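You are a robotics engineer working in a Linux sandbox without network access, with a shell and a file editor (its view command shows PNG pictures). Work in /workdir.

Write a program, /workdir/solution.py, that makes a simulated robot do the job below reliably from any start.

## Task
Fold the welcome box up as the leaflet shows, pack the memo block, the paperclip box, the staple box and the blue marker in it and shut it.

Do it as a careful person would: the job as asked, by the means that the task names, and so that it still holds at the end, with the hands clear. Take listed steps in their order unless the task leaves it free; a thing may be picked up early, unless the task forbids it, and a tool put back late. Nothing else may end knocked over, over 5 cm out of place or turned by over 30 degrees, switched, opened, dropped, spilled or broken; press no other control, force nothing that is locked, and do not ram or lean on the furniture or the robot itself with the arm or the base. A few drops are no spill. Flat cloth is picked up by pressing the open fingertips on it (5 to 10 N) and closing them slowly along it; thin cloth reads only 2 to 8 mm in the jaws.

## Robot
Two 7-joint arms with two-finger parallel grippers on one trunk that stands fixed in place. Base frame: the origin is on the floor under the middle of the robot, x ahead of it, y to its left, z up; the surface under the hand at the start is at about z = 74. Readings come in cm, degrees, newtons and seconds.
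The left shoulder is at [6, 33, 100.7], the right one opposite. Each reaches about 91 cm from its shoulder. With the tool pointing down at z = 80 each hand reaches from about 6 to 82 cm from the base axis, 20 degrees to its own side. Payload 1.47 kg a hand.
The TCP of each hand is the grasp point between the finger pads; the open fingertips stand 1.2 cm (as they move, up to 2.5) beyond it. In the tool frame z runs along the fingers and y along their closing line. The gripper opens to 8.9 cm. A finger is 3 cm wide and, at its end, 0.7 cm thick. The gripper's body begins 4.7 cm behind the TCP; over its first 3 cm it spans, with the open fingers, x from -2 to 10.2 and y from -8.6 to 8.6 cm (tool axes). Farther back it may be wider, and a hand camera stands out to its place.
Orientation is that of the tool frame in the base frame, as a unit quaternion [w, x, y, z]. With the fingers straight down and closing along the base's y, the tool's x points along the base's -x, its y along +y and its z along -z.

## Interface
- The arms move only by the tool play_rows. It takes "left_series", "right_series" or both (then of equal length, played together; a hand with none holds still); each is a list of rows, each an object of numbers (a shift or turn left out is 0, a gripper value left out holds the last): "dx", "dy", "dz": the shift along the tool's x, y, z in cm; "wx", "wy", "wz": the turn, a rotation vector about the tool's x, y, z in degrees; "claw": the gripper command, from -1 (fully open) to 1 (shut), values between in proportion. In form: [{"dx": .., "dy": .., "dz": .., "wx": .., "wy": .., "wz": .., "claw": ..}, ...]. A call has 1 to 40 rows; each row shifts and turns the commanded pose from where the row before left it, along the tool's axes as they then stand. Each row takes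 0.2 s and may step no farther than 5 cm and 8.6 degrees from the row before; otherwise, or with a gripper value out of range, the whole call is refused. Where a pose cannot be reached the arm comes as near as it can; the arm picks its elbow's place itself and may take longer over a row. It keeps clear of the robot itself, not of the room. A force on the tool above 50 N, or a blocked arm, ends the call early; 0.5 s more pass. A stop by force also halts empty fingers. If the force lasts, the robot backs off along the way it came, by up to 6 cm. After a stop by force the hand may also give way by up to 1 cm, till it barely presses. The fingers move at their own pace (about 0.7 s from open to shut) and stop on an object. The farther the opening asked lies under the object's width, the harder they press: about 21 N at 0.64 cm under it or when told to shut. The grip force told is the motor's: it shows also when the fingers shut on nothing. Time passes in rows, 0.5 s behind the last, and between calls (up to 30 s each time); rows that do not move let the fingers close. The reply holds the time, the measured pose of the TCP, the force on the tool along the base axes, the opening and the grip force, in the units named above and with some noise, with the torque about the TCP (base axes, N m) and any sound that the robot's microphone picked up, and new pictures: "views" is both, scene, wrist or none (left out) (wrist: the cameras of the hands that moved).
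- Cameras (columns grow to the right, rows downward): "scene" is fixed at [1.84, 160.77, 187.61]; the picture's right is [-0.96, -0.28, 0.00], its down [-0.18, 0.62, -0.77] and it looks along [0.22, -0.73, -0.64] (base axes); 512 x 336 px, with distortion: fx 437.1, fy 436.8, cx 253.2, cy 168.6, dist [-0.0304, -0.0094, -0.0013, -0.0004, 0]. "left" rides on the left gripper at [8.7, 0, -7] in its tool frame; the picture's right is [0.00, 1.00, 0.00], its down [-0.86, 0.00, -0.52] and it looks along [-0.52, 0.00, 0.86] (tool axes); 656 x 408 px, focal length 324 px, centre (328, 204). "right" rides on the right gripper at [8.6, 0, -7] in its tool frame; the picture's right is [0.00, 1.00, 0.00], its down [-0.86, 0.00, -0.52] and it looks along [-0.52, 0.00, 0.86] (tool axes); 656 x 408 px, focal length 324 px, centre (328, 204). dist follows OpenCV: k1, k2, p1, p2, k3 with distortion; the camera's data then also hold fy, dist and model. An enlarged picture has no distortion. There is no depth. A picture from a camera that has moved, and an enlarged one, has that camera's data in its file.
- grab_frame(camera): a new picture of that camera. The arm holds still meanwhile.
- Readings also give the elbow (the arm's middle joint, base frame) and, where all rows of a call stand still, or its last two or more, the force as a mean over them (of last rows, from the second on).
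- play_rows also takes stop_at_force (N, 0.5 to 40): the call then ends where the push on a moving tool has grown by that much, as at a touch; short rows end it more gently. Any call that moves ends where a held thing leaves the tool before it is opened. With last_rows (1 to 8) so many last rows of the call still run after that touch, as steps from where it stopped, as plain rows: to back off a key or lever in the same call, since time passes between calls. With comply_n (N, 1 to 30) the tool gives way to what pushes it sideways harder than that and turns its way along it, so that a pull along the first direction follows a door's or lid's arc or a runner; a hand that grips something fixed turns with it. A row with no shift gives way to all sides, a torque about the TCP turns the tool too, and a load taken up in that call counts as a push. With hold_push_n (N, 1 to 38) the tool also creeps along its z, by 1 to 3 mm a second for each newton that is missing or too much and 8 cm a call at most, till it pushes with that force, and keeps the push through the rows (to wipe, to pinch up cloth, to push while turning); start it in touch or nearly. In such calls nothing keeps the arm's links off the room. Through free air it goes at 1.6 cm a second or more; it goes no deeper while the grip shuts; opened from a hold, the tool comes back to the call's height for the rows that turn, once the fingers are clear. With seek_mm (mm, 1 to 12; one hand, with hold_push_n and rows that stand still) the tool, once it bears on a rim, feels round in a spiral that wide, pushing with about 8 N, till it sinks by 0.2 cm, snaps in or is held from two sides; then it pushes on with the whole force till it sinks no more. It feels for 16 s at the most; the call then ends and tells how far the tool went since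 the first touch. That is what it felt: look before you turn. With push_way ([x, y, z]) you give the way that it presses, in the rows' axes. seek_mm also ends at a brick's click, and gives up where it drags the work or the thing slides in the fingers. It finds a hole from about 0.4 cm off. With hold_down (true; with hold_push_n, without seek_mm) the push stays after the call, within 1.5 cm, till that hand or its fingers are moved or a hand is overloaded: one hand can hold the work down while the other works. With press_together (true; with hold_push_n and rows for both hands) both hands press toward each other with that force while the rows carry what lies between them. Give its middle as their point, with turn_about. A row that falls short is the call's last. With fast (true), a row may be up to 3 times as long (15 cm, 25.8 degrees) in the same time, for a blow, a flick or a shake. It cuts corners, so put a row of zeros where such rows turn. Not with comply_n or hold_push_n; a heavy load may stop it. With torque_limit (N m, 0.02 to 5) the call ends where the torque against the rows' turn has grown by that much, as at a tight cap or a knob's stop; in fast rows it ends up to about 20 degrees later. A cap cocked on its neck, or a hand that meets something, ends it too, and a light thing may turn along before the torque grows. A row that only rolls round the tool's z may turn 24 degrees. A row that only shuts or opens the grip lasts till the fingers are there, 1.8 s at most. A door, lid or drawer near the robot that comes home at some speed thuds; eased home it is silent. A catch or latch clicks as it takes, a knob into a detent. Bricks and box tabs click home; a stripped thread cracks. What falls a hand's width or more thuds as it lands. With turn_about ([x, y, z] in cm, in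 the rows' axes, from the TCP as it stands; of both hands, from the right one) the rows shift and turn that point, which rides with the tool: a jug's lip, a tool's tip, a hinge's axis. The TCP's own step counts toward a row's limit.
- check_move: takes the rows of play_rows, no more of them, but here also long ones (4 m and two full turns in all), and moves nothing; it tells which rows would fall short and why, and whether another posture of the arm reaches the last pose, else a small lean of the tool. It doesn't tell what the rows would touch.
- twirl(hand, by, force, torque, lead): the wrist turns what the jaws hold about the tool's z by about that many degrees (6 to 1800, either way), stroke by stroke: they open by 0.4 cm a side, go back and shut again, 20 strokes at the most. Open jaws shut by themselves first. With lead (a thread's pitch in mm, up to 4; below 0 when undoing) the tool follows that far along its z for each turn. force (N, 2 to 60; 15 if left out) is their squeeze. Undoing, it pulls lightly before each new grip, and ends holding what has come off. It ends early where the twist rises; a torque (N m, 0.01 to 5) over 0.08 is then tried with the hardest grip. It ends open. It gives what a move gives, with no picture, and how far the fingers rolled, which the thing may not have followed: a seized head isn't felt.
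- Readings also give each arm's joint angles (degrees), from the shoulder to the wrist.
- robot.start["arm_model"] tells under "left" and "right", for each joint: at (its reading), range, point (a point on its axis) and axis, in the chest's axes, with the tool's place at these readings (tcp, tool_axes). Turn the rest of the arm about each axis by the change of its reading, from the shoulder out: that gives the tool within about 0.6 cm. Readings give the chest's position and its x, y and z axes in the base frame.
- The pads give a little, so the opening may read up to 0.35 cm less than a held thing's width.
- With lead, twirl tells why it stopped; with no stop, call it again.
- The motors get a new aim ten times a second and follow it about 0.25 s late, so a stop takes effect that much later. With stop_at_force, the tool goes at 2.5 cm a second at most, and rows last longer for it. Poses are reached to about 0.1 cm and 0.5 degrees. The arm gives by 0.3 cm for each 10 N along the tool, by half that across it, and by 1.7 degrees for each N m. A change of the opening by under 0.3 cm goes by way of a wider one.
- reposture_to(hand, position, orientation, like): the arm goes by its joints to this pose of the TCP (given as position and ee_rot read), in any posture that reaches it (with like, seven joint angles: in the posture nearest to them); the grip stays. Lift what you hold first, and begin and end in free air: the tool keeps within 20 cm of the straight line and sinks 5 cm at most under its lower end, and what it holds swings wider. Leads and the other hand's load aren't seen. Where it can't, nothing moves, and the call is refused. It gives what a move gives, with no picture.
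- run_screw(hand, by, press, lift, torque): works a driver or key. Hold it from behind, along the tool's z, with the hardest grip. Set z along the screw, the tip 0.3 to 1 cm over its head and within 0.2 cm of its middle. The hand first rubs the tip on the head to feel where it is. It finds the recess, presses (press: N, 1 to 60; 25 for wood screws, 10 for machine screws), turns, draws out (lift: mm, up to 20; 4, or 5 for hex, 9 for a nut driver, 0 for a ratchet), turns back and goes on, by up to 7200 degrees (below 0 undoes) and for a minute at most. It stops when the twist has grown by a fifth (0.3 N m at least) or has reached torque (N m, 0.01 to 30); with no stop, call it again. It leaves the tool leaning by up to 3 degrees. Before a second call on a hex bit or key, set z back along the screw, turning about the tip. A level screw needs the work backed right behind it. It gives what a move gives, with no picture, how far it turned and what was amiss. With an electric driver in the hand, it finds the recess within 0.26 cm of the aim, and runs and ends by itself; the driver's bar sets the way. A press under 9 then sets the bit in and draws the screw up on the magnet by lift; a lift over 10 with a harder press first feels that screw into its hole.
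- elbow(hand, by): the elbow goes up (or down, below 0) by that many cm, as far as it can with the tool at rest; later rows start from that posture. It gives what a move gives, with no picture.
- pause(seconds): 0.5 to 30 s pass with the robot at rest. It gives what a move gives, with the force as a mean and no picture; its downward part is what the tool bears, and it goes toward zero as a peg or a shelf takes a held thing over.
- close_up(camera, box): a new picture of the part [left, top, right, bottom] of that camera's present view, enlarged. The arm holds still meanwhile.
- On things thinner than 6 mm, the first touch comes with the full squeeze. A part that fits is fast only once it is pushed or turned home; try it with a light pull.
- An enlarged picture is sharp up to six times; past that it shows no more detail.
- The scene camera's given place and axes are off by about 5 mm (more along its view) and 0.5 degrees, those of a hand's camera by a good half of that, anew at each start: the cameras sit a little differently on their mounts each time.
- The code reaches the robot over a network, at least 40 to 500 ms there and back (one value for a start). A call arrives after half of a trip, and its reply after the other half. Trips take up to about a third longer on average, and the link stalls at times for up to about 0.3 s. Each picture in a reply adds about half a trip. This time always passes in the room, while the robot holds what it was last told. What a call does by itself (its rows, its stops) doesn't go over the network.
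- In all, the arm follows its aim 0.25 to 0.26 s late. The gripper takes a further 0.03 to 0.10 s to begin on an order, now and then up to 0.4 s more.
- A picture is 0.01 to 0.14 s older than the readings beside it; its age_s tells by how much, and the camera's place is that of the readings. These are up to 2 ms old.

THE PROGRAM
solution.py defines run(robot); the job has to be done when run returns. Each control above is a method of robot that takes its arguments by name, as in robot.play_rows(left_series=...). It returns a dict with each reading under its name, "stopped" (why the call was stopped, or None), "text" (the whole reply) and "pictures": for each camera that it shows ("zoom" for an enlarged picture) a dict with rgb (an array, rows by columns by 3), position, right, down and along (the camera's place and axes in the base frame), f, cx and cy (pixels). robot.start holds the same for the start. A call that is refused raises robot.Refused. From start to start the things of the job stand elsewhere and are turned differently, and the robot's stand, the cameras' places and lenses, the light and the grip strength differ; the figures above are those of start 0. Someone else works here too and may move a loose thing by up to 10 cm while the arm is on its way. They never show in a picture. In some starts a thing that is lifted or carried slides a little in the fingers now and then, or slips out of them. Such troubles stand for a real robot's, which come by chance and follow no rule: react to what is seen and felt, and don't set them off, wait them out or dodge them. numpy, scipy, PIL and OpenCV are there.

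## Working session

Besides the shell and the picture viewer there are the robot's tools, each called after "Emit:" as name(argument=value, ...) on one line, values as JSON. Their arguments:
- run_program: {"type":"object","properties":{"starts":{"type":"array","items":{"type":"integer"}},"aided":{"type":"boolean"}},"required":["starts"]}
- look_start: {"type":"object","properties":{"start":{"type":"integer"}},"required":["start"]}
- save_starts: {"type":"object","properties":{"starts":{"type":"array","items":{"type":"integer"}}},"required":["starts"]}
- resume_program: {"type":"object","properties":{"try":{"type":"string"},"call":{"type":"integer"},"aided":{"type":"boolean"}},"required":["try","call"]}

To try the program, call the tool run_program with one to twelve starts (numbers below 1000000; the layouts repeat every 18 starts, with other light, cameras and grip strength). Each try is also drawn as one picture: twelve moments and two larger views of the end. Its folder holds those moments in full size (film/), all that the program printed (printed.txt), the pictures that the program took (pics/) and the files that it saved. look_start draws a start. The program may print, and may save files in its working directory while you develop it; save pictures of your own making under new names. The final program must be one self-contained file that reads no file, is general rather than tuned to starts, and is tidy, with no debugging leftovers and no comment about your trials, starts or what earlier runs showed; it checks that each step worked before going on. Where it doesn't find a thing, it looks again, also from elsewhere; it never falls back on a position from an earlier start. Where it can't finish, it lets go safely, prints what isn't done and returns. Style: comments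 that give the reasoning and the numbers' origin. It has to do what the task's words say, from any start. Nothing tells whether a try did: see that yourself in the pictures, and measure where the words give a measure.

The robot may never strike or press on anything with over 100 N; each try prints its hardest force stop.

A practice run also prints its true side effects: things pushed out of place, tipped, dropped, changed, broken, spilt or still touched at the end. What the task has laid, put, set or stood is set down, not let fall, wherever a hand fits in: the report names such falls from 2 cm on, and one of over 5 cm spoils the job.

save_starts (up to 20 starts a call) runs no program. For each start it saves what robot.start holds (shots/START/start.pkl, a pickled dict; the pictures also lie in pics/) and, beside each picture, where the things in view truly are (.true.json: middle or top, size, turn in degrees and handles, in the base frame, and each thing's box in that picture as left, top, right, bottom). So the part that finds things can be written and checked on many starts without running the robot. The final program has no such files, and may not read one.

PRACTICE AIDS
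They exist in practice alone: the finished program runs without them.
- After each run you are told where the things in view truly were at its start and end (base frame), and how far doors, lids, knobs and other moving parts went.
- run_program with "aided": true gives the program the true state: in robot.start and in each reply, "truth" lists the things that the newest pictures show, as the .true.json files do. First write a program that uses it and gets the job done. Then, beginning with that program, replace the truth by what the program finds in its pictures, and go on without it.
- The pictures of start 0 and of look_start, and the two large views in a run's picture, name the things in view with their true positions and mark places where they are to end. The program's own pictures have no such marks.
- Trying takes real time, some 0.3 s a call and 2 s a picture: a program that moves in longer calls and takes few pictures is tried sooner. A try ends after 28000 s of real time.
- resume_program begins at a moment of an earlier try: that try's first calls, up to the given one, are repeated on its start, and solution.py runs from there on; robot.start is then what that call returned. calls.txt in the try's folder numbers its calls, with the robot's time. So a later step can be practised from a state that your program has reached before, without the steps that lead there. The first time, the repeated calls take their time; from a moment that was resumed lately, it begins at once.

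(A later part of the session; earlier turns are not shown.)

```bash
cd /workdir && cat src/bench.py src/things.py
```

```text
# ---------------------------------------------------------------- finding, moving and holding the box

TABLE = 74.0
RIM = 5.35      # the top of a standing wall
# Where a hand holds the box down: u, v, and how far it leans out of the other hand's way.
IN_MIDDLE, ON_RIM = (0, -0.3, 28), (0, -9.3, 30)


class Bench(Hands):
    """Keeps track of the box, brings it into reach and holds it down."""

    def __init__(self, robot):
        super().__init__(robot)
        self.box = Box((46, 14, TABLE), 0)  # the search starts from the ground between the hands
        self.home = None                    # where the flat blank lay
        self.held = None                    # the arm that holds the box down, and its spot
        self.loose = []                     # creases that are being worked on
        self.locked = {}                    # creases that the tabs hold at a known angle
        self.shunned = []                   # places of the box where the present step was out of reach

    def look(self, arm):
        view = View(self.robot.grab_frame(camera=arm.name)["pictures"][arm.name], arm.mount)
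        for body in arm.fingers() + self.other(arm).fingers() + self.other(arm).limbs():
            view.hide(body)
        return view

    def adopt(self, views, box):
        """Take over a guess if it fits the pictures. A right fit finds 80 to 95 % of the edges; one that is 1 cm off, about half."""
        found = fit(views, box, self.loose) > 0.62
        if found:
            self.box.centre, self.box.yaw, self.box.angle = box.centre, box.yaw, box.angle
        return found

    def see(self, arm, *earlier):
        """Bring the model up to date with this arm's camera, and the other's if that has the overview."""
        views = [*earlier] + [self.look(each) for each in self.arms if each is arm or self.aloft(each)]
        require(self.adopt(views, self.box.posed(self.locked)), "the box isn't where it was")

    def follow(self, views):
        """The same for a box that may have been pushed by 10 cm."""
        if not self.adopt(views, self.box.posed(self.locked)):
            guess = self.box.posed(self.locked)
            search(views, guess, 12, 30, 1.2)
            require(self.adopt(views, guess), "the box isn't where it was")

    def survey(self, reach, turn):
        """Find the box anew from high up on both sides; failing that, from other places."""
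        for u, v in ((0, 0), (0, -14), (0, 14), (10, 0)):
            guess = Box(self.box.at(u, v), self.box.yaw, {**self.box.angle, **self.locked})
            # The arm that moves away from the other goes first.
            for arm in self.arms[::1 if v > 0 else -1]:
                self.overlook(arm, arm.handy(guess.at(-4, 28 * arm.side - 4, 36)))
            views = [self.look(arm) for arm in self.arms]
            search(views, guess, reach, turn, 1.2, guess.without(self.loose))
            if self.adopt(views, guess):
                return views
        raise Failed("the box is nowhere to be seen")

    def calibrate(self):
        """Find the blank, and from six views of it also how the cameras sit on the hands."""
        for arm in self.arms:
            self.shift(arm, max(0, TABLE + 33 - arm.p[2]) * UP)
        box, views = self.box, self.survey(24, 40)
        for arm in self.arms[::-1]:
            for yaw, u, v, z in ((180 + 90 * arm.side, 0, 15, 24), (180, 2, 5, 22)):
                self.move(arm, arm.upright_at(self.station(arm)))
                self.travel(arm, self.station(arm), (arm.handy(box.at(u, v * arm.side, z), 35, 60), self.tool(yaw), OPEN))
                views.append(self.look(arm))
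            self.leave(arm)
        refine(views, box, {}, (2, 5), [arm.mount for arm in self.arms], (8, 6, 5, 4, 3, 3, 2, 2, 1.5, 1.5, 1.5))
        if min(support([view], box)[1] for view in views) < 0.75:
            for arm in self.arms:
                arm.mount[:] = 0
            raise Failed("the pictures of the blank disagree")
        self.home = box.posed()

    def tool(self, yaw, lean=0.0, away=0.0):
        """Tool axes: the camera toward the robot (yaw 0), the front (90), the leaflet (180) or the lid (270);
        the wrist leaning toward the front by `lean` and toward the leaflet by `away`."""
        return self.box.axes @ rot_y(away) @ rot_x(lean) @ rot_z(yaw) @ DOWN

    def station(self, arm):
        """A free point on the arm's side of the box, above the standing lid and the leaflet (27 cm)."""
        return arm.handy(self.box.at(0, 4 + 23 * arm.side, 33))

    @staticmethod
    def aloft(arm):
        return arm.p[2] > TABLE + 28

    def overlook(self, arm, point):
        """Stand at a free point with the camera looking along the box."""
        self.reposture(arm, point, wrap(self.box.yaw + 90 * arm.side - arm.bearing(point)))

    def lift(self, arm):
        """Rise clear of the walls."""
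        if self.held and self.held[0] is arm:
            self.held = None
        if arm.p[2] < TABLE + 10.5:
            self.shift(arm, (TABLE + 11 - arm.p[2]) * UP)

    def leave(self, arm):
        self.lift(arm)
        if np.linalg.norm(arm.p - self.station(arm)) > 3:
            self.move(arm, arm.upright_at(self.station(arm)))
        if abs(wrap(heading(arm.R) - self.box.yaw + 90 * arm.side)) > 20:
            self.overlook(arm, self.station(arm))

    def go(self, arm, hover, then=()):
        """Go to a pose by the station, and look from both."""
        self.leave(arm)
        overview = self.look(arm)
        self.travel(arm, self.station(arm), hover, then)
        self.see(arm, overview)

    def hop(self, arm, pose):
        """Go over the walls to above a pose and look: straight there if the hand hardly turns, else by the station."""
        self.lift(arm)
        hover = raised(pose, TABLE + 11 - pose[0][2])
        if not self.aloft(arm) and np.linalg.norm(turn_between(arm.R, pose[1])) < 45 and self.reachable(arm, [hover, pose]):
            self.move(arm, hover)
            self.see(arm)
        else:
            self.go(arm, hover, [pose])

    def let_go(self, trouble):
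        """Open a little, draw back along the fingers and rise; the hand that holds the box down goes last."""
        print(f"Trouble: {trouble}.")
        last = self.held[0] if self.held else self.right
        self.held = None
        for arm in (self.other(last), last):
            # Only the things to pack are this thick. They are set down first.
            if arm.opening == 0 and arm.width > 1.6:
                with suppress(Failed):
                    self.shift(arm, -8 * UP, step=0.3, stop_at_force=3)
            for action in (lambda: self.grip(arm, min(OPEN, arm.width + 2)), lambda: self.move(arm, backed(arm.pose, 6), step=1.5),
                           lambda: self.shift(arm, 6 * UP), lambda: self.move(arm, arm.upright_at(self.station(arm)))):
                if not self.aloft(arm):
                    with suppress(Failed):
                        action()

    def strain(self, holder, holds, paths, turns, shifts):
        """How strained it is for one arm to take these poses and the other to follow these paths, with the box turned and shifted."""
        arm, strain = self.other(holder), 0
        for pose in holds:
            more, (_, still) = holder.rehearse([raised(pose, 7), pose], turns, shifts)
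            strain = np.maximum(strain, more)
        for path in paths:
            more, skeletons = arm.rehearse([path[0]] + self.steps(path[0], path[1:], 8, 16), turns, shifts)
            near = np.max([np.maximum(crowding(s[:, :9], still), crowding(s, still[:, :9])) for s in skeletons], 0)
            strain = np.maximum(strain, more + near)
        return strain

    def best_place(self, holder, holds, paths):
        """Where the box should lie for that; where it is, unless a move is clearly better.

        It stays on the ground that the flat blank covered: the leaflet stands just behind that and
        leans away by 0.7 cm a cm, and the tray lies beyond its front end.
        """
        box = self.box
        u, v, turns = np.mgrid[-9:9.1:1.5, -18:12.1:2, -30:31:5].reshape(3, -1)
        spin = Rotation.from_rotvec(np.outer(turns, UP), degrees=True).as_matrix()
        centres = box.centre + np.c_[u, v, 0 * u] @ box.axes.T
        points = np.vstack([box.corners(name) for name in PANELS] + [hull(pose) for path in paths for pose in path])
        pu, pv, pz = self.home.local(centres[:, None] + (points - box.centre) @ spin.swapaxes(1, 2)).T
        over = np.max([(pu - 15.2 - 0.7 * pz).max(0), (-20.3 - 3 * pz - pv).max(0), (-14.7 - pu[:4]).max(0)], 0)
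        cost = 30 * np.maximum(over, 0) + 0.03 * np.hypot(u, v) + 0.015 * abs(turns) + 0.7 * (abs(u) + abs(v) + abs(turns) > 0)
        for place in self.shunned:
            cost += 5 * (np.linalg.norm(centres - place.centre, axis=1) + abs(box.yaw + turns - place.yaw) / 3 < 5)
        best = np.argsort(cost)[:600]
        i = best[np.argmin(cost[best] + self.strain(holder, holds, paths, turns[best], centres[best] - spin[best] @ box.centre))]
        return Box(centres[i], box.yaw + turns[i]) if u[i] or v[i] or turns[i] else box

    def carry(self, arm, place):
        """Slide the pinched box to a place."""
        box, turn = self.box, rot_z(place.yaw - self.box.yaw)
        require(self.move(arm, (place.centre + turn @ (arm.p - box.centre), turn @ arm.R, arm.opening), step=1, turn=3, carrying=True),
                "the box slipped from the fingers")
        box.centre, box.yaw = place.centre, place.yaw

    def pinch(self, arm, what):
        """Shut the fingers on card, which reads 0.2 to 0.3 cm, and 0.9 cm at the double front wall."""
        self.grip(arm, 0)
        require(0.08 < arm.width < 1.4, f"the fingers missed the {what}")

    def bring(self, holder, holds, paths=()):
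        """Take the box by a side wall to where the holder's poses and the other arm's paths are in easy reach."""
        def grasp():
            # The fingertips stay above what is packed.
            point = self.box.at(HALF_U * holder.side, 1.5 * holder.side, 2.9)
            return pose_for(point, self.tool(180 + 90 * holder.side, -15 * holder.side), CARD)[:2] + (5,)
        self.leave(self.other(holder))
        place = self.best_place(holder, [grasp(), *holds], paths)
        if place is not self.box:
            self.hop(holder, grasp())
            self.move(holder, grasp())
            self.pinch(holder, "side wall")
            self.carry(holder, place)
            self.grip(holder, 5)

    def hold_pose(self, arm, u, v, lean):
        """Both fingertips on the base or on the front wall's rim, 6.5 cm apart so that the box can't turn."""
        R = self.tool(180 + 90 * arm.side, -lean * arm.side)
        if abs(v) > HALF_V:
            return pose_for(self.box.at(u, v, RIM), R, 6.5, x=0.5)
        return pose_for(self.box.at(u, v, CARD), R, 6.5, x=1.5)

    def hold(self, arm, spot, force, against=(0, 0, 0)):
        """Press the box down from above a spot, ready for the other hand's push `against` it."""
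        pose = self.hold_pose(arm, *spot)
        if self.held != (arm, spot):
            self.move(arm, raised(pose, 0.5))
            self.press(arm, -10 * UP, 8)
            self.held = arm, spot
        self.press(arm, -force * UP, 8, hold_down=True)
        # The leaning fingers flex as they are loaded. Easing that strain keeps it from shifting the box later.
        for _ in range(2):
            off = (arm.force - self.box.axes @ against) * vec(1, 1, 0)
            if np.linalg.norm(off) > 2:
                self.move(arm, *[(arm.p + 0.04 * off, arm.R, arm.opening)] * 3, push=-force * UP, hold_down=True)
        require(-0.6 < arm.pos[2] - pose[0][2] < 0.4, "the hand doesn't stand firmly on the box")

    def steady(self, holder, spot, paths, force, against=(0, 0, 0)):
        """Hold the box down at a spot, having brought it to where the other arm can follow these paths."""
        if paths:
            self.bring(holder, [self.hold_pose(holder, *spot)], paths)
        if self.held != (holder, spot):
            self.leave(self.other(holder))
            self.hop(holder, self.hold_pose(holder, *spot))
        self.hold(holder, spot, force, against)


# ---------------------------------------------------------------- the things to pack

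class Item:
    """A thing lying flat, its long side along `yaw`.

    `patches` are the stretches of its length that bear its hue, `spot` is its place (u, v, turn) in
    the box, and `across` tells whether it is gripped across its length there.
    """

    def __init__(self, name, size, hue, palest, patches, spot, across):
        self.name, (self.length, self.breadth, self.height) = name, size
        self.hue, self.palest, self.patches, self.spot, self.across = hue, palest, patches, spot, across
        self.span = self.breadth if across else self.length
        self.centre, self.yaw = None, 0.0

    def colour(self, view):
        """How much each pixel looks like this thing, from 0 to 1."""
        hue, saturation, value = cv2.split(cv2.cvtColor(blurred(view.rgb, 1) / 255, cv2.COLOR_RGB2HSV))
        return np.float32(np.clip((24 - abs(wrap(hue - self.hue))) / 6, 0, 1) * np.clip((saturation - self.palest) / 0.1, 0, 1)
                          * (value > 0.08) * view.clear)

    def pattern(self, yaw, x, y):
        """Weights for the colour around the middle: for it on the thing, against it next to the thing."""
        along, across = x * cos(yaw) + y * sin(yaw), abs(y * cos(yaw) - x * sin(yaw))
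        out = np.min([np.maximum(np.maximum(low - along, along - high), across - self.breadth / 2) for low, high in self.patches], 0)
        # White labels cover the middle of the boxes, so the border counts most.
        on, off = (out < 0) * np.where(out > -0.7, 1, 0.2), (out > 0.3) & (out < 1.8)
        return np.float32(on / on.sum() - off / off.sum())

    def edges(self, eye, names=None):
        """The outline of the top; for the round marker, of the cut through its axis."""
        z = CARD + self.height / len(self.patches)
        lines = [[(t * self.length / 2, s * self.breadth / 2, z), (1, 0, 0)] for s in (-1, 1) for t in np.linspace(-0.95, 0.95, 40)]
        lines += [[(s * self.length / 2, t * self.breadth / 2, z), (0, 1, 0)] for s in (-1, 1) for t in np.linspace(-0.9, 0.9, round(5 * self.breadth))]
        points, ways = (np.array(lines) @ rot_z(self.yaw).T).swapaxes(0, 1)
        return self.centre + points, ways, None

    def find(self, view, near, reach):
        """Look within `reach` of a point on the table; tells whether the thing is there.

        The picture is laid flat at half the thing's height, where its top and sides stand out alike on both ends.
        """
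        cell = 0.25
        y, x = np.mgrid[-reach - 8:reach + 8:cell, -reach - 8:reach + 8:cell]
        pixels = np.float32(view.project(near + np.dstack([x, y, 0 * x + CARD + self.height / 2]))[0])
        flat = cv2.remap(self.colour(view), pixels, None, cv2.INTER_LINEAR)
        yaws, around = np.arange(0, 180 * len(self.patches), 4), np.mgrid[-9:9.1:cell, -9:9.1:cell]
        score = np.array([cv2.filter2D(flat, -1, self.pattern(yaw, around[1], around[0])) for yaw in yaws]) * (np.hypot(x, y) < reach)
        k, i, j = np.unravel_index(score.argmax(), score.shape)
        # Under glare a thing still scores 0.35; other things of its colour score under 0.2.
        if score.max() < 0.25:
            return False
        # The marker's cap fits either way round; the edges of its barrel tell which.
        fits, cap = [], np.mean(self.patches[-1]) * rot_z(yaws[k])[:, 0]
        for flip in range(len(self.patches)):
            trial = copy.copy(self)
            trial.centre, trial.yaw = near + vec(x[i, j], y[i, j], 0) + 2 * flip * cap, yaws[k] + 180 * flip
            search([view], trial, 0.6, 5, 0.1)
            fits.append((support([view], trial)[1] - 0.2 * flip, trial))
        share, best = max(fits, key=lambda pair: pair[0])
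        self.dbg = score.max(), share
        # The thing shows 85 % of its outline or more; a plug of its colour, up to 55 %.
        if share > 0.65:
            self.centre, self.yaw = best.centre, best.yaw
        return share > 0.65


def packing_list():
    """Sizes, hues and least saturations as measured in the pictures; the card has nearly the memo block's hue.

    The places keep 2 cm from the walls where the wings and the flap come down, and leave room for the fingers.
    """
    return [Item("memo block", (7.6, 5.1, 1.8), 33, 0.25, [(-3.8, 3.8)], (0, -1.6, 90), True),
            Item("paperclip box", (6.0, 4.0, 2.0), 0, 0.14, [(-3.0, 3.0)], (-5.3, -2.0, 90), False),
            Item("staple box", (6.6, 3.6, 1.8), 138, 0.12, [(-3.3, 3.3)], (5.1, -1.8, 90), False),
            Item("blue marker", (13.6, 1.8, 1.8), 218, 0.25, [(-6.8, -6.0), (2.2, 6.8)], (0, 5.2, 0), True)]
```

```bash
cd /workdir && cat src/motion.py
```

```text
import copy
import re
from contextlib import suppress
from itertools import pairwise, product

import cv2
import numpy as np
from scipy.spatial.transform import Rotation

# ---------------------------------------------------------------- geometry helpers

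DOWN = np.diag([-1.0, 1.0, -1.0])   # fingers down, camera on the side of -x
UP = np.array([0.0, 0.0, 1.0])


class Failed(Exception):
    """This go at a step didn't work."""


class OutOfReach(Failed):
    """An arm can't get at its work where the box lies now."""


def require(condition, otherwise):
    if not condition:
        raise Failed(otherwise)


def vec(*a):
    return np.array(a, float)


def unit(a):
    return np.asarray(a, float) / np.linalg.norm(a)


def rot(axis, degrees):
    return Rotation.from_rotvec(unit(axis) * np.radians(degrees)).as_matrix()


def rot_x(degrees):
    return rot((1, 0, 0), degrees)


def rot_y(degrees):
    return rot((0, 1, 0), degrees)


def rot_z(degrees):
    return rot((0, 0, 1), degrees)


def turn_between(R0, R1):
    """Rotation vector (degrees, in R0's axes) that takes R0 to R1."""
    return np.degrees(Rotation.from_matrix(R0.T @ R1).as_rotvec())


def turned(R, rotvec):
    return R @ Rotation.from_rotvec(np.radians(rotvec)).as_matrix()


def from_quat(q):
    return Rotation.from_quat([q[1], q[2], q[3], q[0]]).as_matrix()


def to_quat(R):
    x, y, z, w = Rotation.from_matrix(R).as_quat()
    return [float(w), float(x), float(y), float(z)]


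def heading(R):
    """How far a hand is turned from DOWN about the vertical, once it is set upright the shortest way."""
    return np.degrees(np.arctan2(-R[1, 0] - R[0, 1], R[1, 1] - R[0, 0]))


def sin(degrees):
    return np.sin(np.radians(degrees))


def cos(degrees):
    return np.cos(np.radians(degrees))


def wrap(degrees):
    return (degrees + 180.0) % 360.0 - 180.0


# ---------------------------------------------------------------- the arms

OPEN = 8.9
WRIST = 24.7    # from the TCP back to the wrist's middle, by the arm model


def tip_reach(width):
    """How far the fingertips stand beyond the TCP at this opening.

    Each finger rides on a 5.5 cm crank; touching the table gives 1.24 cm open and 2.46 cm shut.
    """
    return np.sqrt(5.5 ** 2 - (width / 2 - 0.9) ** 2) - 2.965


def claw_for(width):
    return float(np.clip(1.0 - 2.0 * width / OPEN, -1.0, 1.0))


def pose_for(point, R, opening, x=0.0, finger=0):
    """The pose that brings a fingertip to a point.

    x picks the place across the finger (its corners are at +-1.5), finger the pad (-1 or 1; 0 is
    midway between them).
    """
    return point - R @ vec(x, finger * opening / 2, tip_reach(opening)), R, opening


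def backed(pose, distance, opening=None):
    """The pose drawn back along the fingers."""
    p, R, width = pose
    return p - distance * R[:, 2], R, width if opening is None else opening


def raised(pose, height):
    return (pose[0] + height * UP, *pose[1:])


def hull(pose):
    """Outermost points of the hand: fingertips, knuckles, body, camera and wrist."""
    p, R, opening = pose
    tip, half = tip_reach(opening), opening / 2
    points = [(sx * x, sy * y, z) for sx in (-1, 1) for sy in (-1, 1)
              for x, y, z in ((1.5, half + 0.7, tip), (2.0, half + 4.2, -4.7), (3.7, 4.0, -8.0), (4.0, 4.0, -WRIST))]
    return p + np.array(points + [(10.2, -2.0, -6.0), (10.2, 2.0, -6.0)]) @ R.T


def crowding(a, b):
    """By how much two sets of skeleton points are nearer than 15 cm; check_move objects from 12 cm on."""
    return np.maximum(0, 15 - np.linalg.norm(a[:, :, None] - b[:, None], axis=3).min((1, 2)))


class Linkage:
    """An arm's joints as the robot describes them, worked out for many postures (rows of q) at once."""

    def __init__(self, model, chest, chest_axes):
        self.zero, self.range = np.array(model["at"]), np.array(model["range"])
        self.points = chest + np.array([*model["point"], model["tcp"]]) @ chest_axes
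        self.axes, self.tool = np.array(model["axis"]) @ chest_axes, (model["tool_axes"] @ chest_axes).T

    def forward(self, q):
        """The joints' points with the TCP last, the joints' axes, and the tool's axes."""
        R, points, axes = np.eye(3)[None], [np.tile(self.points[0], (len(q), 1))], []
        for i, axis in enumerate(self.axes):
            R = R @ Rotation.from_rotvec(np.outer(q[:, i] - self.zero[i], axis), degrees=True).as_matrix()
            points.append(points[-1] + R @ (self.points[i + 1] - self.points[i]))
            axes.append(R @ axis)
        return np.stack(points, 1), np.stack(axes, 1), R @ self.tool

    def follow(self, q, p, R, rounds):
        """Move toward poses with the least joint motion, as the arm does. Gives the postures and the cm that they miss by."""
        for _ in range(rounds + 1):
            points, axes, tool = self.forward(q)
            # A radian of turn counts as 20 cm.
            miss = np.c_[p - points[:, 7], 20 * Rotation.from_matrix(R @ tool.swapaxes(1, 2)).as_rotvec()]
            J = np.concatenate([np.cross(axes, points[:, 7:] - points[:, :7]), 20 * axes], 2)
            step = np.degrees(J @ np.linalg.solve(J.swapaxes(1, 2) @ J + np.eye(6), miss[..., None]))[..., 0]
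            q = q + step * 25 / np.maximum(25, abs(step).max(1, keepdims=True))
        return q, np.linalg.norm(miss, axis=1)

    def skeleton(self, q):
        """Points along the middle of the foot and upper arm (5), the forearm (4), and the hand with its camera (5)."""
        points, axes, tool = self.forward(q)
        shoulder, upper, elbow, wrist, tcp = (points[:, i] for i in (0, 2, 3, 4, 7))
        fore = axes[:, 4] * np.sum((elbow - wrist) * axes[:, 4], 1, keepdims=True)
        hand = [tcp + tool @ vec(*a) for a in ((0, 0, -WRIST), (0, 0, -15), (0, -5, -5), (0, 5, -5), (8.7, 0, -7))]
        return np.stack([shoulder - 22 * UP, shoulder - 11 * UP, shoulder, (shoulder + upper) / 2, upper]
                        + [wrist + s * fore for s in (1, 0.67, 0.33, 0)] + hand, 1)


class Arm:
    """One arm's readings, and the pose that it was last told (rows are relative to that)."""

    def __init__(self, name, start):
        self.name, self.side = name, 1 if name == "left" else -1
        self.linkage = Linkage(start["arm_model"][name], np.array(start["chest position"]), np.array(start["chest axes"]))
        self.shoulder, self.mount = self.linkage.points[0], np.zeros(6)
        self.read(start)
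        self.opening = min(self.width, OPEN)

    def read(self, reply):
        n = self.name
        self.pos, self.ori = np.array(reply[n + "_position"]), from_quat(reply[n + "_ee_rot"])
        self.force = np.array(reply.get(n + "_mean force", reply[n + "_force"]))
        self.torque = np.array(reply[n + "_ft_torque"])
        self.width, self.joints = reply[n + "_width"], reply[n + "_joint angles"]
        # Rows count from the commanded pose, which force control and stops shift unseen. It is
        # the measured pose less the arm's give: 0.03 cm/N along the tool, half of that across it.
        self.p, self.R = self.pos - self.ori @ (vec(0.015, 0.015, 0.03) * (self.ori.T @ self.force)), self.ori

    @property
    def pose(self):
        return self.p, self.R, self.opening

    def bearing(self, point):
        return np.degrees(np.arctan2(*(point - self.shoulder).T[1::-1]))

    def elbow_up(self, bearing, roll):
        """Joint angles with the elbow over the line to the hand; at roll 0 the camera is on the side away from the shoulder."""
        return np.stack(np.broadcast_arrays(-self.side * bearing, 0, 0, 115, 0, 65, self.side * roll), -1)

    def rehearse(self, poses, turns, shifts):
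        """Play poses through on the model, turned about the vertical and shifted in many ways at once.

        Gives for each way how strained it is (0 is at ease), and the arm's skeleton at each pose.
        """
        spin = Rotation.from_rotvec(np.outer(turns, UP), degrees=True).as_matrix()
        first, upright = shifts + spin @ poses[0][0], heading(poses[0][1])
        bearing = self.bearing(first)
        q = self.elbow_up(bearing, wrap(upright + turns + 180 - bearing))
        q = self.linkage.follow(q, first + 10 * UP, spin @ rot_z(upright) @ DOWN, 6)[0]
        strain, skeletons, (low, high) = np.zeros(len(q)), [], self.linkage.range.T
        for i, (p, R, _) in enumerate(poses):
            q, miss = self.linkage.follow(q, shifts + spin @ p, spin @ R, 2 if i else 7)
            skeletons.append(self.linkage.skeleton(q))
            # Near a joint's end the arm swings its elbow out; the elbow itself is straight at 23 degrees.
            at_end, straight = np.maximum(0, 10 - np.minimum(q - low, high - q).min(1)), np.maximum(0, 55 - q[:, 3])
            strain = np.maximum(strain, 3 * np.maximum(0, miss - 0.3) + 0.04 * at_end + 0.15 * straight
                                + crowding(skeletons[-1][:, :5], skeletons[-1][:, 8:]))
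        return strain, skeletons

    def handy(self, point, near=40, far=52):
        """The nearest place at this height where the upright hand is neither cramped nor stretched."""
        out = (point - self.shoulder) * vec(1, 1, 0)
        return point + (np.clip(np.linalg.norm(out), near, far) - np.linalg.norm(out)) * unit(out)

    def upright_at(self, point):
        """The upright pose at a point that leaves the last joint about as it is."""
        return point, rot_z(heading(self.R) + self.bearing(point) - self.bearing(self.p)) @ DOWN, self.opening

    def fingers(self):
        """The corners of the fingers and their knuckles, a little too large, as convex bodies."""
        half, tip = self.width / 2, tip_reach(self.width)
        shapes = [(1.75, [(half - 0.3, tip), (half + 1, tip), (half - 0.3, tip - 4.5), (half + 2, tip - 4.5)]),
                  (2.0, [(half, tip - 4.5), (half + 2.4, tip - 4.5), (0.5, -8), (half / 2 + 5, -7)])]
        return [self.pos + np.array([(sx * x, sy * y, z) for sx in (-1, 1) for y, z in profile]) @ self.ori.T
                for x, profile in shapes for sy in (-1, 1)]

    def limbs(self):
        """The same for the gripper's body, its camera and the forearm."""
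        blocks = [((-4, 4), (-4.5, 4.5), (-6, -WRIST - 4)), ((4, 11), (-2.5, 2.5), (-5, -11))]
        forearm = self.linkage.skeleton(np.array([self.joints]))[0, [5, 8], None] + list(product((-4, 4), repeat=3))
        return [self.pos + np.array(list(product(*block))) @ self.ori.T for block in blocks] + [np.vstack(forearm)]


class Hands:
    """Moves both arms along paths: lists of (TCP, tool axes, opening) in the base frame."""

    def __init__(self, robot):
        self.robot = robot
        self.left, self.right = Arm("left", robot.start), Arm("right", robot.start)
        self.arms, self.heard = (self.left, self.right), ""

    def other(self, arm):
        return self.left if arm is self.right else self.right

    def take(self, reply):
        self.heard += reply["text"]
        self.left.read(reply)
        self.right.read(reply)
        return reply

    @staticmethod
    def steps(start, path, step, turn):
        """Cut a path into poses one row apart."""
        poses, (p0, R0, w0) = [], start
        for p1, R1, w1 in path:
            rotvec = turn_between(R0, R1)
            n = int(max(1, np.ceil(max(np.linalg.norm(p1 - p0) / step, np.linalg.norm(rotvec) / turn) - 1e-6)))
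            for s in np.arange(1, n + 1) / n:
                poses.append((p0 + (p1 - p0) * s, turned(R0, rotvec * s), w0 + (w1 - w0) * s))
            p0, R0, w0 = p1, R1, w1
        return poses

    @staticmethod
    def rows(arm, poses):
        rows, (p0, R0, w0) = [], arm.pose
        for p, R, w in poses:
            shift = np.r_[R0.T @ (p - p0), turn_between(R0, R)]
            rows.append(dict(zip(("dx", "dy", "dz", "wx", "wy", "wz"), map(float, shift))))
            if abs(w - w0) > 1e-6:
                rows[-1]["claw"] = claw_for(w)
            p0, R0, w0 = p, R, w
        return rows

    def move(self, arm, *path, step=4.0, turn=8.0, push=None, carrying=False, **options):
        """Follow a path, pressing with the force vector `push` if given; tells whether it got to the end."""
        poses = self.steps(arm.pose, path, step, turn)
        while poses:
            if push is not None:
                options.update(hold_push_n=float(np.linalg.norm(push)), push_way=[float(a) for a in arm.R.T @ unit(push)])
            reply = self.take(self.robot.play_rows(**{arm.name + "_series": self.rows(arm, poses[:40])}, **options))
            why = reply["stopped"] or ""
            row = re.search(r"row (\d+)", why)
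            done = min(int(row.group(1)) if row else 40, len(poses))
            arm.opening = poses[done - 1][2]
            # Card that touches both fingers counts as held, so letting off it ends a call too.
            if "held thing left" in why and not carrying:
                poses = self.steps(arm.pose, poses[done:] or poses[-1:], step, turn)
            elif why and ("stop_at_force" in options or "held thing left" in why):
                return False
            elif why or push is None and "short by" in reply["text"] and np.linalg.norm(arm.p - poses[done - 1][0]) > 1:
                raise Failed(f"the {arm.name} arm was stopped")
            else:
                poses = poses[done:]
        return True

    def shift(self, arm, by, **options):
        return self.move(arm, (arm.p + by, arm.R, arm.opening), **options)

    def grip(self, arm, opening):
        return self.move(arm, *[(arm.p, arm.R, opening)] * 2)

    def press(self, arm, force, rows, **options):
        self.move(arm, *[arm.pose] * rows, push=force, **options)

    def rest(self, seconds=0.5):
        self.take(self.robot.pause(seconds=seconds))

    def reachable(self, arm, path):
        return "fall short" not in self.robot.check_move(**{arm.name + "_series": self.rows(arm, path)})["text"]

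    def travel(self, arm, via, hover, then=()):
        """Go to `hover` by the free point `via`, where the arm takes up a posture that also reaches `then`.

        The last joint ends with the camera toward the shoulder, so near there both windings are tried.
        """
        work = arm.bearing((then or [hover])[0][0])
        roll = wrap(heading(hover[1]) + 180 - work)
        for winding in [roll] + [roll - 360 * np.sign(roll)] * bool(abs(roll) > 120):
            self.reposture(arm, via, winding + work - arm.bearing(via))
            if self.reachable(arm, [hover, *then]):
                return self.move(arm, hover)
        raise OutOfReach(f"the {arm.name} arm can't reach its work")

    def reposture(self, arm, point, roll):
        """Stand upright at a free point with the elbow up; at roll 0 the camera is on the side away from the shoulder."""
        bearing, roll = arm.bearing(point), np.clip(roll, -160, 160)
        like = arm.elbow_up(bearing, roll)
        try:
            self.take(self.robot.reposture_to(hand=arm.name, position=[float(a) for a in point], like=[float(a) for a in like],
                                              orientation=to_quat(rot_z(bearing + roll + 180) @ DOWN)))
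        except self.robot.Refused:
            # Rows get there too, but leave the elbow where it is.
            self.move(arm, arm.upright_at(point))
```

```bash
cd /workdir && cat src/blank.py src/sight.py
```

```text
# ---------------------------------------------------------------- the blank
# Measured on the flat blank, in cm. The origin is on the table under the middle of the base, u
# points away from the robot and v to its left, where the lid is. Creases lie at half the thickness.

CARD = 0.3
HALF_U, HALF_V = 9.65, 9.15     # the base, from crease to crease
WALL = 5.05                     # a wall, from its crease to its edge
EAR_V = 8.85                    # the ears' creases
INNER_END, LID_START, LID_END, FLAP_END = 19.75, 14.3, 31.63, 35.9
WING_U = 9.2


def mirrored(half):
    """An outline from its half at u > 0."""
    return half + [(-u, v) for u, v in half[::-1]]


def make_panels():
    """name: (parent, a point of the crease, the way from the crease to the edge, outline)."""
    panels = {
        "base": (None, (0, 0), (0, 0), mirrored([(9.65, -9.15), (9.65, 9.15)])),
        "front wall": ("base", (0, -9.15), (0, -1), mirrored([(9.65, -14.2), (9.65, -9.15)])),
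        "wall top": ("front wall", (0, -14.2), (0, -1), mirrored([(9.35, -14.9), (9.35, -14.2)])),
        "inner wall": ("wall top", (0, -14.9), (0, -1), mirrored(
            [(3.65, -19.75), (3.8, -20.05), (6.8, -20.05), (6.95, -19.75), (9.05, -19.75), (9.35, -14.9)])),
        "back wall": ("base", (0, 9.15), (0, 1), mirrored([(9.65, 9.15), (9.65, 14.3)])),
        "lid": ("back wall", (0, 14.3), (0, 1), mirrored([(9.2, 14.3), (9.2, 31.63)])),
        "flap": ("lid", (0, 31.63), (0, 1), mirrored([(9.1, 31.63), (7.5, 35.9)])),
    }
    for side, s in (("near", -1), ("far", 1)):
        def placed(outline, t=1):
            return [(s * u, t * v) for u, v in outline][::s * t]
        panels[side + " side"] = ("base", (s * 9.65, 0), (s, 0),
                                  placed([(9.65, -8.85), (14.7, -8.85), (14.7, 8.85), (9.65, 8.85)]))
        panels[side + " wing"] = ("lid", (s * 9.2, 23), (s, 0),
                                  placed([(9.2, 14.95), (10.4, 15.4), (11.5, 16.5), (13.45, 19.5), (13.45, 29.2), (9.2, 30.7)]))
        for end, t in (("front", -1), ("back", 1)):
            panels[f"{side} {end} ear"] = (side + " side", (s * 12.2, t * 8.85), (0, t),
                                           placed([(10.0, 8.85), (14.55, 8.85), (14.55, 12.8), (13.55, 14.7), (10.0, 14.7)], t))
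    return panels


PANELS = make_panels()


SLOTS = [[(u - 1.85, -8.7), (u - 1.85, -8.2), (u + 1.85, -8.2), (u + 1.85, -8.7)] for u in (-5.3, 5.3)]


def inside(outline, points):
    """Which points lie within an outline (even-odd rule)."""
    (x0, y0), (x1, y1) = np.array(outline).T[..., None], np.roll(outline, 1, 0).T[..., None]
    x, y = points.T[:2]
    return (((y0 > y) != (y1 > y)) & (((x - x0) * (y1 - y0) - (y - y0) * (x1 - x0)) * (y1 - y0) < 0)).sum(0) % 2 == 1


def borne_by(name):
    """A panel and all that hang on it."""
    return [name] + [n for child in PANELS if PANELS[child][0] == name for n in borne_by(child)]


def trace(name):
    """Points 0.4 cm apart along a panel's cut edges, on both faces, and along its crease; each with its line's direction."""
    parent, hinge, out, outline = PANELS[name]
    cuts, crease = [], []
    for ring in [outline] + SLOTS * (parent is None):
        for a, b in zip(np.array(ring), np.roll(ring, -1, 0)):
            n, way = max(1, round(np.linalg.norm(b - a) / 0.4)), unit(b - a)
            points = a + np.outer((np.arange(n) + 0.5) / n, b - a)
            beyond = points + 0.05 * vec(way[1], -way[0])
            for point, joined in zip(points, np.any([inside(PANELS[other][3], beyond) for other in PANELS if other != name], 0)):
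                if ring is not outline or not joined:
                    cuts += [(*point, z, *way, 0) for z in (0, CARD)]
                elif parent and abs((point - hinge) @ out) < 0.01:
                    crease.append((*point, CARD, *way, 0))
    return np.reshape(cuts, (-1, 2, 3)), np.reshape(crease, (-1, 2, 3))


TRACES = {name: trace(name) for name in PANELS}


class Box:
    """Where the box lies and how far each crease is folded (degrees)."""

    def __init__(self, centre, yaw, angles=()):
        self.centre, self.yaw = np.array(centre, float), yaw
        self.angle = {**dict.fromkeys(PANELS, 0.0), **dict(angles)}

    @property
    def axes(self):
        return rot_z(self.yaw)

    def at(self, u, v, z=0.0):
        return self.centre + self.axes @ vec(u, v, z)

    def local(self, p):
        return (p - self.centre) @ self.axes

    def posed(self, angles=()):
        """A copy with some creases folded otherwise."""
        return Box(self.centre, self.yaw, {**self.angle, **dict(angles)})

    @staticmethod
    def without(creases, panels=PANELS):
        """Those of the panels that don't hang on these creases."""
        return [name for name in panels if not any(name in borne_by(crease) for crease in creases)]

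    def frames(self):
        """For each panel, the turn and shift that take a point of the flat blank to the base frame."""
        frames = {"base": (self.axes, self.centre)}
        for name, (parent, hinge, out, _) in list(PANELS.items())[1:]:
            R, t = frames[parent]
            point, fold = vec(*hinge, CARD / 2), rot((out[1], -out[0], 0), self.angle[name])
            frames[name] = R @ fold, t + R @ (point - fold @ point)
        return frames

    def frame(self, name):
        return self.frames()[name]

    def corners(self, name):
        R, t = self.frame(name)
        return t + np.array([(u, v, CARD / 2) for u, v in PANELS[name][3]]) @ R.T

    def edges(self, eye, names=PANELS):
        """The points of these panels' edges that show from `eye`, their directions, and the panel of each."""
        frames, lines, owners = self.frames(), [], []
        for name in names:
            (R, t), (cuts, crease), fold = frames[name], TRACES[name], min(self.angle[name], 120)
            if fold > 45:
                # A well folded crease shows where the inner faces meet, and as a rounded ridge outside.
                along = vec(*PANELS[name][2], 0) * CARD / 2 * np.tan(np.radians(fold / 2))
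                cuts = np.vstack([cuts, crease + [along, 0 * UP], crease - [0.7 * along + CARD * UP, 0 * UP]])
            lines.append(cuts @ R.T + [t, 0 * t])
            owners += [name] * len(cuts)
        points, ways = np.vstack(lines).swapaxes(0, 1)
        shown = np.ones(len(points), bool)
        for name, (R, t) in frames.items():
            start, ends = (eye - t) @ R, (points - t) @ R
            for face in (0, CARD):
                share = (face - start[2]) / (ends[:, 2] - start[2] + 1e-9)
                before = (share > 0) & ((1 - share) * np.linalg.norm(ends - start, axis=1) > 0.1)
                shown &= ~(before & inside(PANELS[name][3], start + share[:, None] * (ends - start)))
        return points[shown], ways[shown], np.array(owners)[shown]


# ---------------------------------------------------------------- seeing

BINS = 12   # directions that edges are sorted into


def blurred(image, sigma):
    return cv2.GaussianBlur(image, (0, 0), sigma)


def disc(radius):
    return cv2.getStructuringElement(cv2.MORPH_ELLIPSE, (2 * radius + 1,) * 2)


class View:
    """A hand camera's picture and its edges. `mount` holds the cm and degrees by which that camera sits off its given place."""

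    def __init__(self, picture, mount):
        self.rgb, self.mount = picture["rgb"].astype(np.float32), mount
        self.given = np.array(picture["position"]), np.c_[picture["right"], picture["down"], picture["along"]]
        self.f, self.middle = picture["f"], vec(picture["cx"], picture["cy"]) - 0.5
        # Logarithms make an edge count the same in light and shade. The card is hardly brighter
        # than the table but warmer, so red against blue is a second channel.
        light = np.log(self.rgb + 10)
        channels = np.dstack([light.mean(2), 1.5 * blurred(light[..., 0] - light[..., 2], 1)])
        fine, coarse = (self.slopes(blurred(channels, sigma)) for sigma in (1, 3))
        # Shadows are as steep at the coarse scale as at the fine one, and so drop out.
        sharp = np.sqrt(abs(fine)) - 0.9 * np.sqrt(abs(coarse))
        sharp = np.maximum(0, sharp - 2 * np.median(abs(sharp)))
        self.strength, self.facing = sharp / (sharp + 0.012), fine / (abs(fine) + 1e-12)
        self.clear = np.ones(sharp.shape, bool)
        self.spread = {}

    @staticmethod
    def slopes(channels):
        """The squared gradient as a complex number, whose angle is the same for dark-light and light-dark edges."""
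        down, right = np.gradient(channels, axis=(0, 1))
        return ((right + 1j * down) ** 2).sum(2).astype(np.complex64)

    def hide(self, points):
        """Leave out what lies behind the convex body with these corners."""
        pixels, depth = self.project(points)
        if (depth > 1).sum() > 2:
            outline = cv2.convexHull(np.clip(pixels[depth > 1], -3000, 3000).astype(np.int32))
            self.clear = cv2.fillConvexPoly(self.clear.astype(np.uint8), outline, 0) > 0
            self.strength = self.strength * self.clear

    @property
    def eye(self):
        return self.given[0] + self.given[1] @ self.mount[:3]

    @property
    def axes(self):
        return turned(self.given[1], self.mount[3:])

    def project(self, points):
        seen = (points - self.eye) @ self.axes
        return self.middle + self.f * seen[..., :2] / np.maximum(seen[..., 2:], 0.01), seen[..., 2]

    def lines(self, points, ways):
        """Where pieces of edge lie in the picture, their normals there (complex), and whether they are in clear view."""
        pixels, depth = self.project(points)
        dx, dy = np.moveaxis(self.project(points + 0.01 * ways)[0] - pixels, -1, 0)
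        height, width = self.clear.shape
        shown = (depth > 4) & (pixels > 2).all(-1) & (pixels < (width - 3, height - 3)).all(-1)
        pixels = pixels * shown[..., None]
        shown &= self.clear[pixels[..., 1].astype(int), pixels[..., 0].astype(int)]
        return pixels, np.exp(1j * np.arctan2(dx, -dy)), shown

    @staticmethod
    def agreement(facing, normals):
        """1 for an edge with this normal, a half at 16 degrees off."""
        return np.maximum(0, (facing * np.conj(normals) ** 2).real) ** 4

    def match(self, points, ways, slack):
        """How much more edge there is than by chance within `slack` pixels of each piece; 0 for hidden pieces."""
        if slack not in self.spread:
            maps = [blurred(cv2.dilate(np.float32(self.strength * self.agreement(self.facing, np.exp(1j * np.pi * k / BINS))), disc(slack)), slack / 2)
                    for k in range(BINS)]
            self.spread[slack] = np.array([m - 0.7 * cv2.blur(m, (61, 61)) - 0.1 for m in maps])
        pixels, normals, shown = self.lines(points, ways)
        columns, rows = np.moveaxis(np.rint(pixels).astype(int), -1, 0)
        return shown * self.spread[slack][np.rint(np.angle(normals) * BINS / np.pi).astype(int) % BINS, rows, columns]

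    def pull(self, pixels, normals, sigma):
        """How far along its normal the edge near each pixel lies, and how sure that is (0 to 1)."""
        offsets = np.linspace(-2.5, 2.5, 2 * int(3 * sigma) + 7) * sigma
        x, y = (np.float32(p[:, None] + n[:, None] * offsets) for p, n in zip(pixels.T, (normals.real, normals.imag)))
        strength, real, imag = (cv2.remap(np.float32(m), x, y, cv2.INTER_LINEAR) for m in (self.strength, self.facing.real, self.facing.imag))
        weight = strength * self.agreement(real + 1j * imag, normals[:, None]) * np.exp(-0.5 * (offsets / sigma) ** 2)
        return weight ** 2 @ offsets / ((weight ** 2).sum(1) + 1e-9), weight.max(1)

    def sway(self, points, normals):
        """How many pixels each point moves along its normal for a cm along each base axis."""
        seen, n = (points - self.eye) @ self.axes, np.c_[normals.real, normals.imag]
        return self.f / seen[:, 2:] * np.c_[n, -(n * seen[:, :2]).sum(1) / seen[:, 2]] @ self.axes.T


def search(views, thing, reach, turn, step, names=PANELS):
    """Shift and turn a thing on the table to where its edges meet the pictures' best."""
    shifts = np.mgrid[-reach:reach + 0.01:step, -reach:reach + 0.01:step, :1].reshape(3, -1).T
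    # A turn of 3.5 degrees moves the blank's edges by about 1 cm.
    angles = np.linspace(-turn, turn, 2 * int(np.ceil(turn / step / 3.5)) + 1)
    score = np.zeros((len(angles), len(shifts)))
    for view in views:
        points, ways, _ = thing.edges(view.eye, names)
        slack = int(np.clip(0.6 * step * view.f / np.linalg.norm(view.eye - thing.centre), 2, 8))
        for row, R in zip(score, map(rot_z, angles)):
            row += view.match(thing.centre + (points[::3] - thing.centre) @ R.T + shifts[:, None], ways[::3] @ R.T, slack).sum(1)
    # Of two places that fit about alike, the nearer one is taken.
    score -= (0.06 * abs(score.max()) + 1) * (np.sum(shifts ** 2, 1) / reach ** 2 + (angles[:, None] / turn) ** 2)
    i, j = np.unravel_index(score.argmax(), score.shape)
    thing.centre, thing.yaw = thing.centre + shifts[j], thing.yaw + angles[i]


def search_fold(views, box, name, names):
    """Set a crease to the angle at which these panels meet the pictures' edges best.

    The expected angle stands, give or take 12 degrees, unless edges that should show there are missing.
    """
    def score(angle):
        matches = np.concatenate([view.match(*box.posed({name: angle}).edges(view.eye, names)[:2], 3) for view in views])
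        return matches.sum() / np.sqrt(np.count_nonzero(matches) + 30) - abs(angle - expected) / 100
    # The ears hang back by up to 35 degrees; every other panel starts on the table or level with its parent.
    expected, low = box.angle[name], -50 if "ear" in name else -2
    box.angle[name] = max(np.maximum(low, expected + np.arange(-12, 13, 2)), key=score)
    count, share = support(views, box, names)
    if count > 15 and share < 0.55:
        box.angle[name] = max(np.arange(low, 125, 2.5), key=score)


def refine(views, box, folds, place=(0.5, 1.5), mounts=(), sigmas=(5, 4, 3, 2.5, 2, 2, 1.5, 1.5)):
    """Least squares on the edges' distances, for the box's place, the creases in `folds` and the camera `mounts`.

    `place` and `folds` tell how many cm and degrees each may be off beforehand.
    """
    doubt = np.r_[place[0], place[0], place[1], list(folds.values()), ([0.3] * 6) * len(mounts)]
    moved = np.r_[np.zeros(3 + len(folds)), np.ravel(mounts)]
    for sigma in sigmas:
        H, g, frames = np.diag(doubt ** -2.0), -moved / doubt ** 2, box.frames()
        for view in views:
            points, ways, owners = box.edges(view.eye)
            pixels, normals, shown = view.lines(points, ways)
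            if not shown.any():
                continue
            points, owners = points[shown], owners[shown]
            offset, sure = view.pull(pixels[shown], normals[shown], sigma)
            sway = view.sway(points, normals[shown])

            def about(axis, point):
                return np.radians(np.sum(sway * np.cross(axis, points - point), 1))
            J = [sway[:, 0], sway[:, 1], about(UP, box.centre)]
            for name in folds:
                (R, t), (_, hinge, out, _) = frames[name], PANELS[name]
                J.append(about(R @ vec(out[1], -out[0], 0), t + R @ vec(*hinge, CARD / 2)) * np.isin(owners, borne_by(name)))
            for mount in mounts:
                own = mount is view.mount
                J += [-own * sway @ axis for axis in view.axes.T] + [-own * about(axis, view.eye) for axis in view.axes.T]
            # Neighbouring points err alike, so each counts as if it were 4 pixels off, and the model's 0.1 cm on top.
            J, weight = np.transpose(J), sure / (4 ** 2 + 0.1 * np.sum(sway ** 2, 1))
            H, g = H + J.T @ (weight[:, None] * J), g + J.T @ (weight * offset)
        step = np.linalg.solve(H, g)
        moved += step
        box.centre, box.yaw = box.centre + vec(*step[:2], 0), box.yaw + step[2]
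        for name, change in zip(folds, step[3:]):
            box.angle[name] += change
        for mount, change in zip(mounts, step[3 + len(folds):].reshape(-1, 6)):
            mount += change


def support(views, thing, names=PANELS):
    """Of the edge that should show, how many points there are and what share of them is found."""
    sure = []
    for view in views:
        pixels, normals, shown = view.lines(*thing.edges(view.eye, names)[:2])
        if shown.any():
            sure += list(view.pull(pixels[shown], normals[shown], 2)[1])
    return len(sure), np.mean(np.greater(sure, 0.2)) if sure else 0.0


def fit(views, box, loose=()):
    """Fit a box that is known to 1.6 cm and 4 degrees, but for its `loose` creases (parents first).

    Gives how well the worst picture agrees.
    """
    search(views, box, 1.6, 4, 0.4, box.without(loose))
    for i, name in enumerate(loose):
        search_fold(views, box, name, box.without(loose[i + 1:], borne_by(name)))
    # Folded card creeps back by a few degrees, and a raised lid sags.
    refine(views, box, {name: 3 if abs(angle) > 1 or name in loose else 0.3 for name, angle in list(box.angle.items())[1:]})
    return min((share for count, share in (support([view], box) for view in views) if count > 80), default=0.0)
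```

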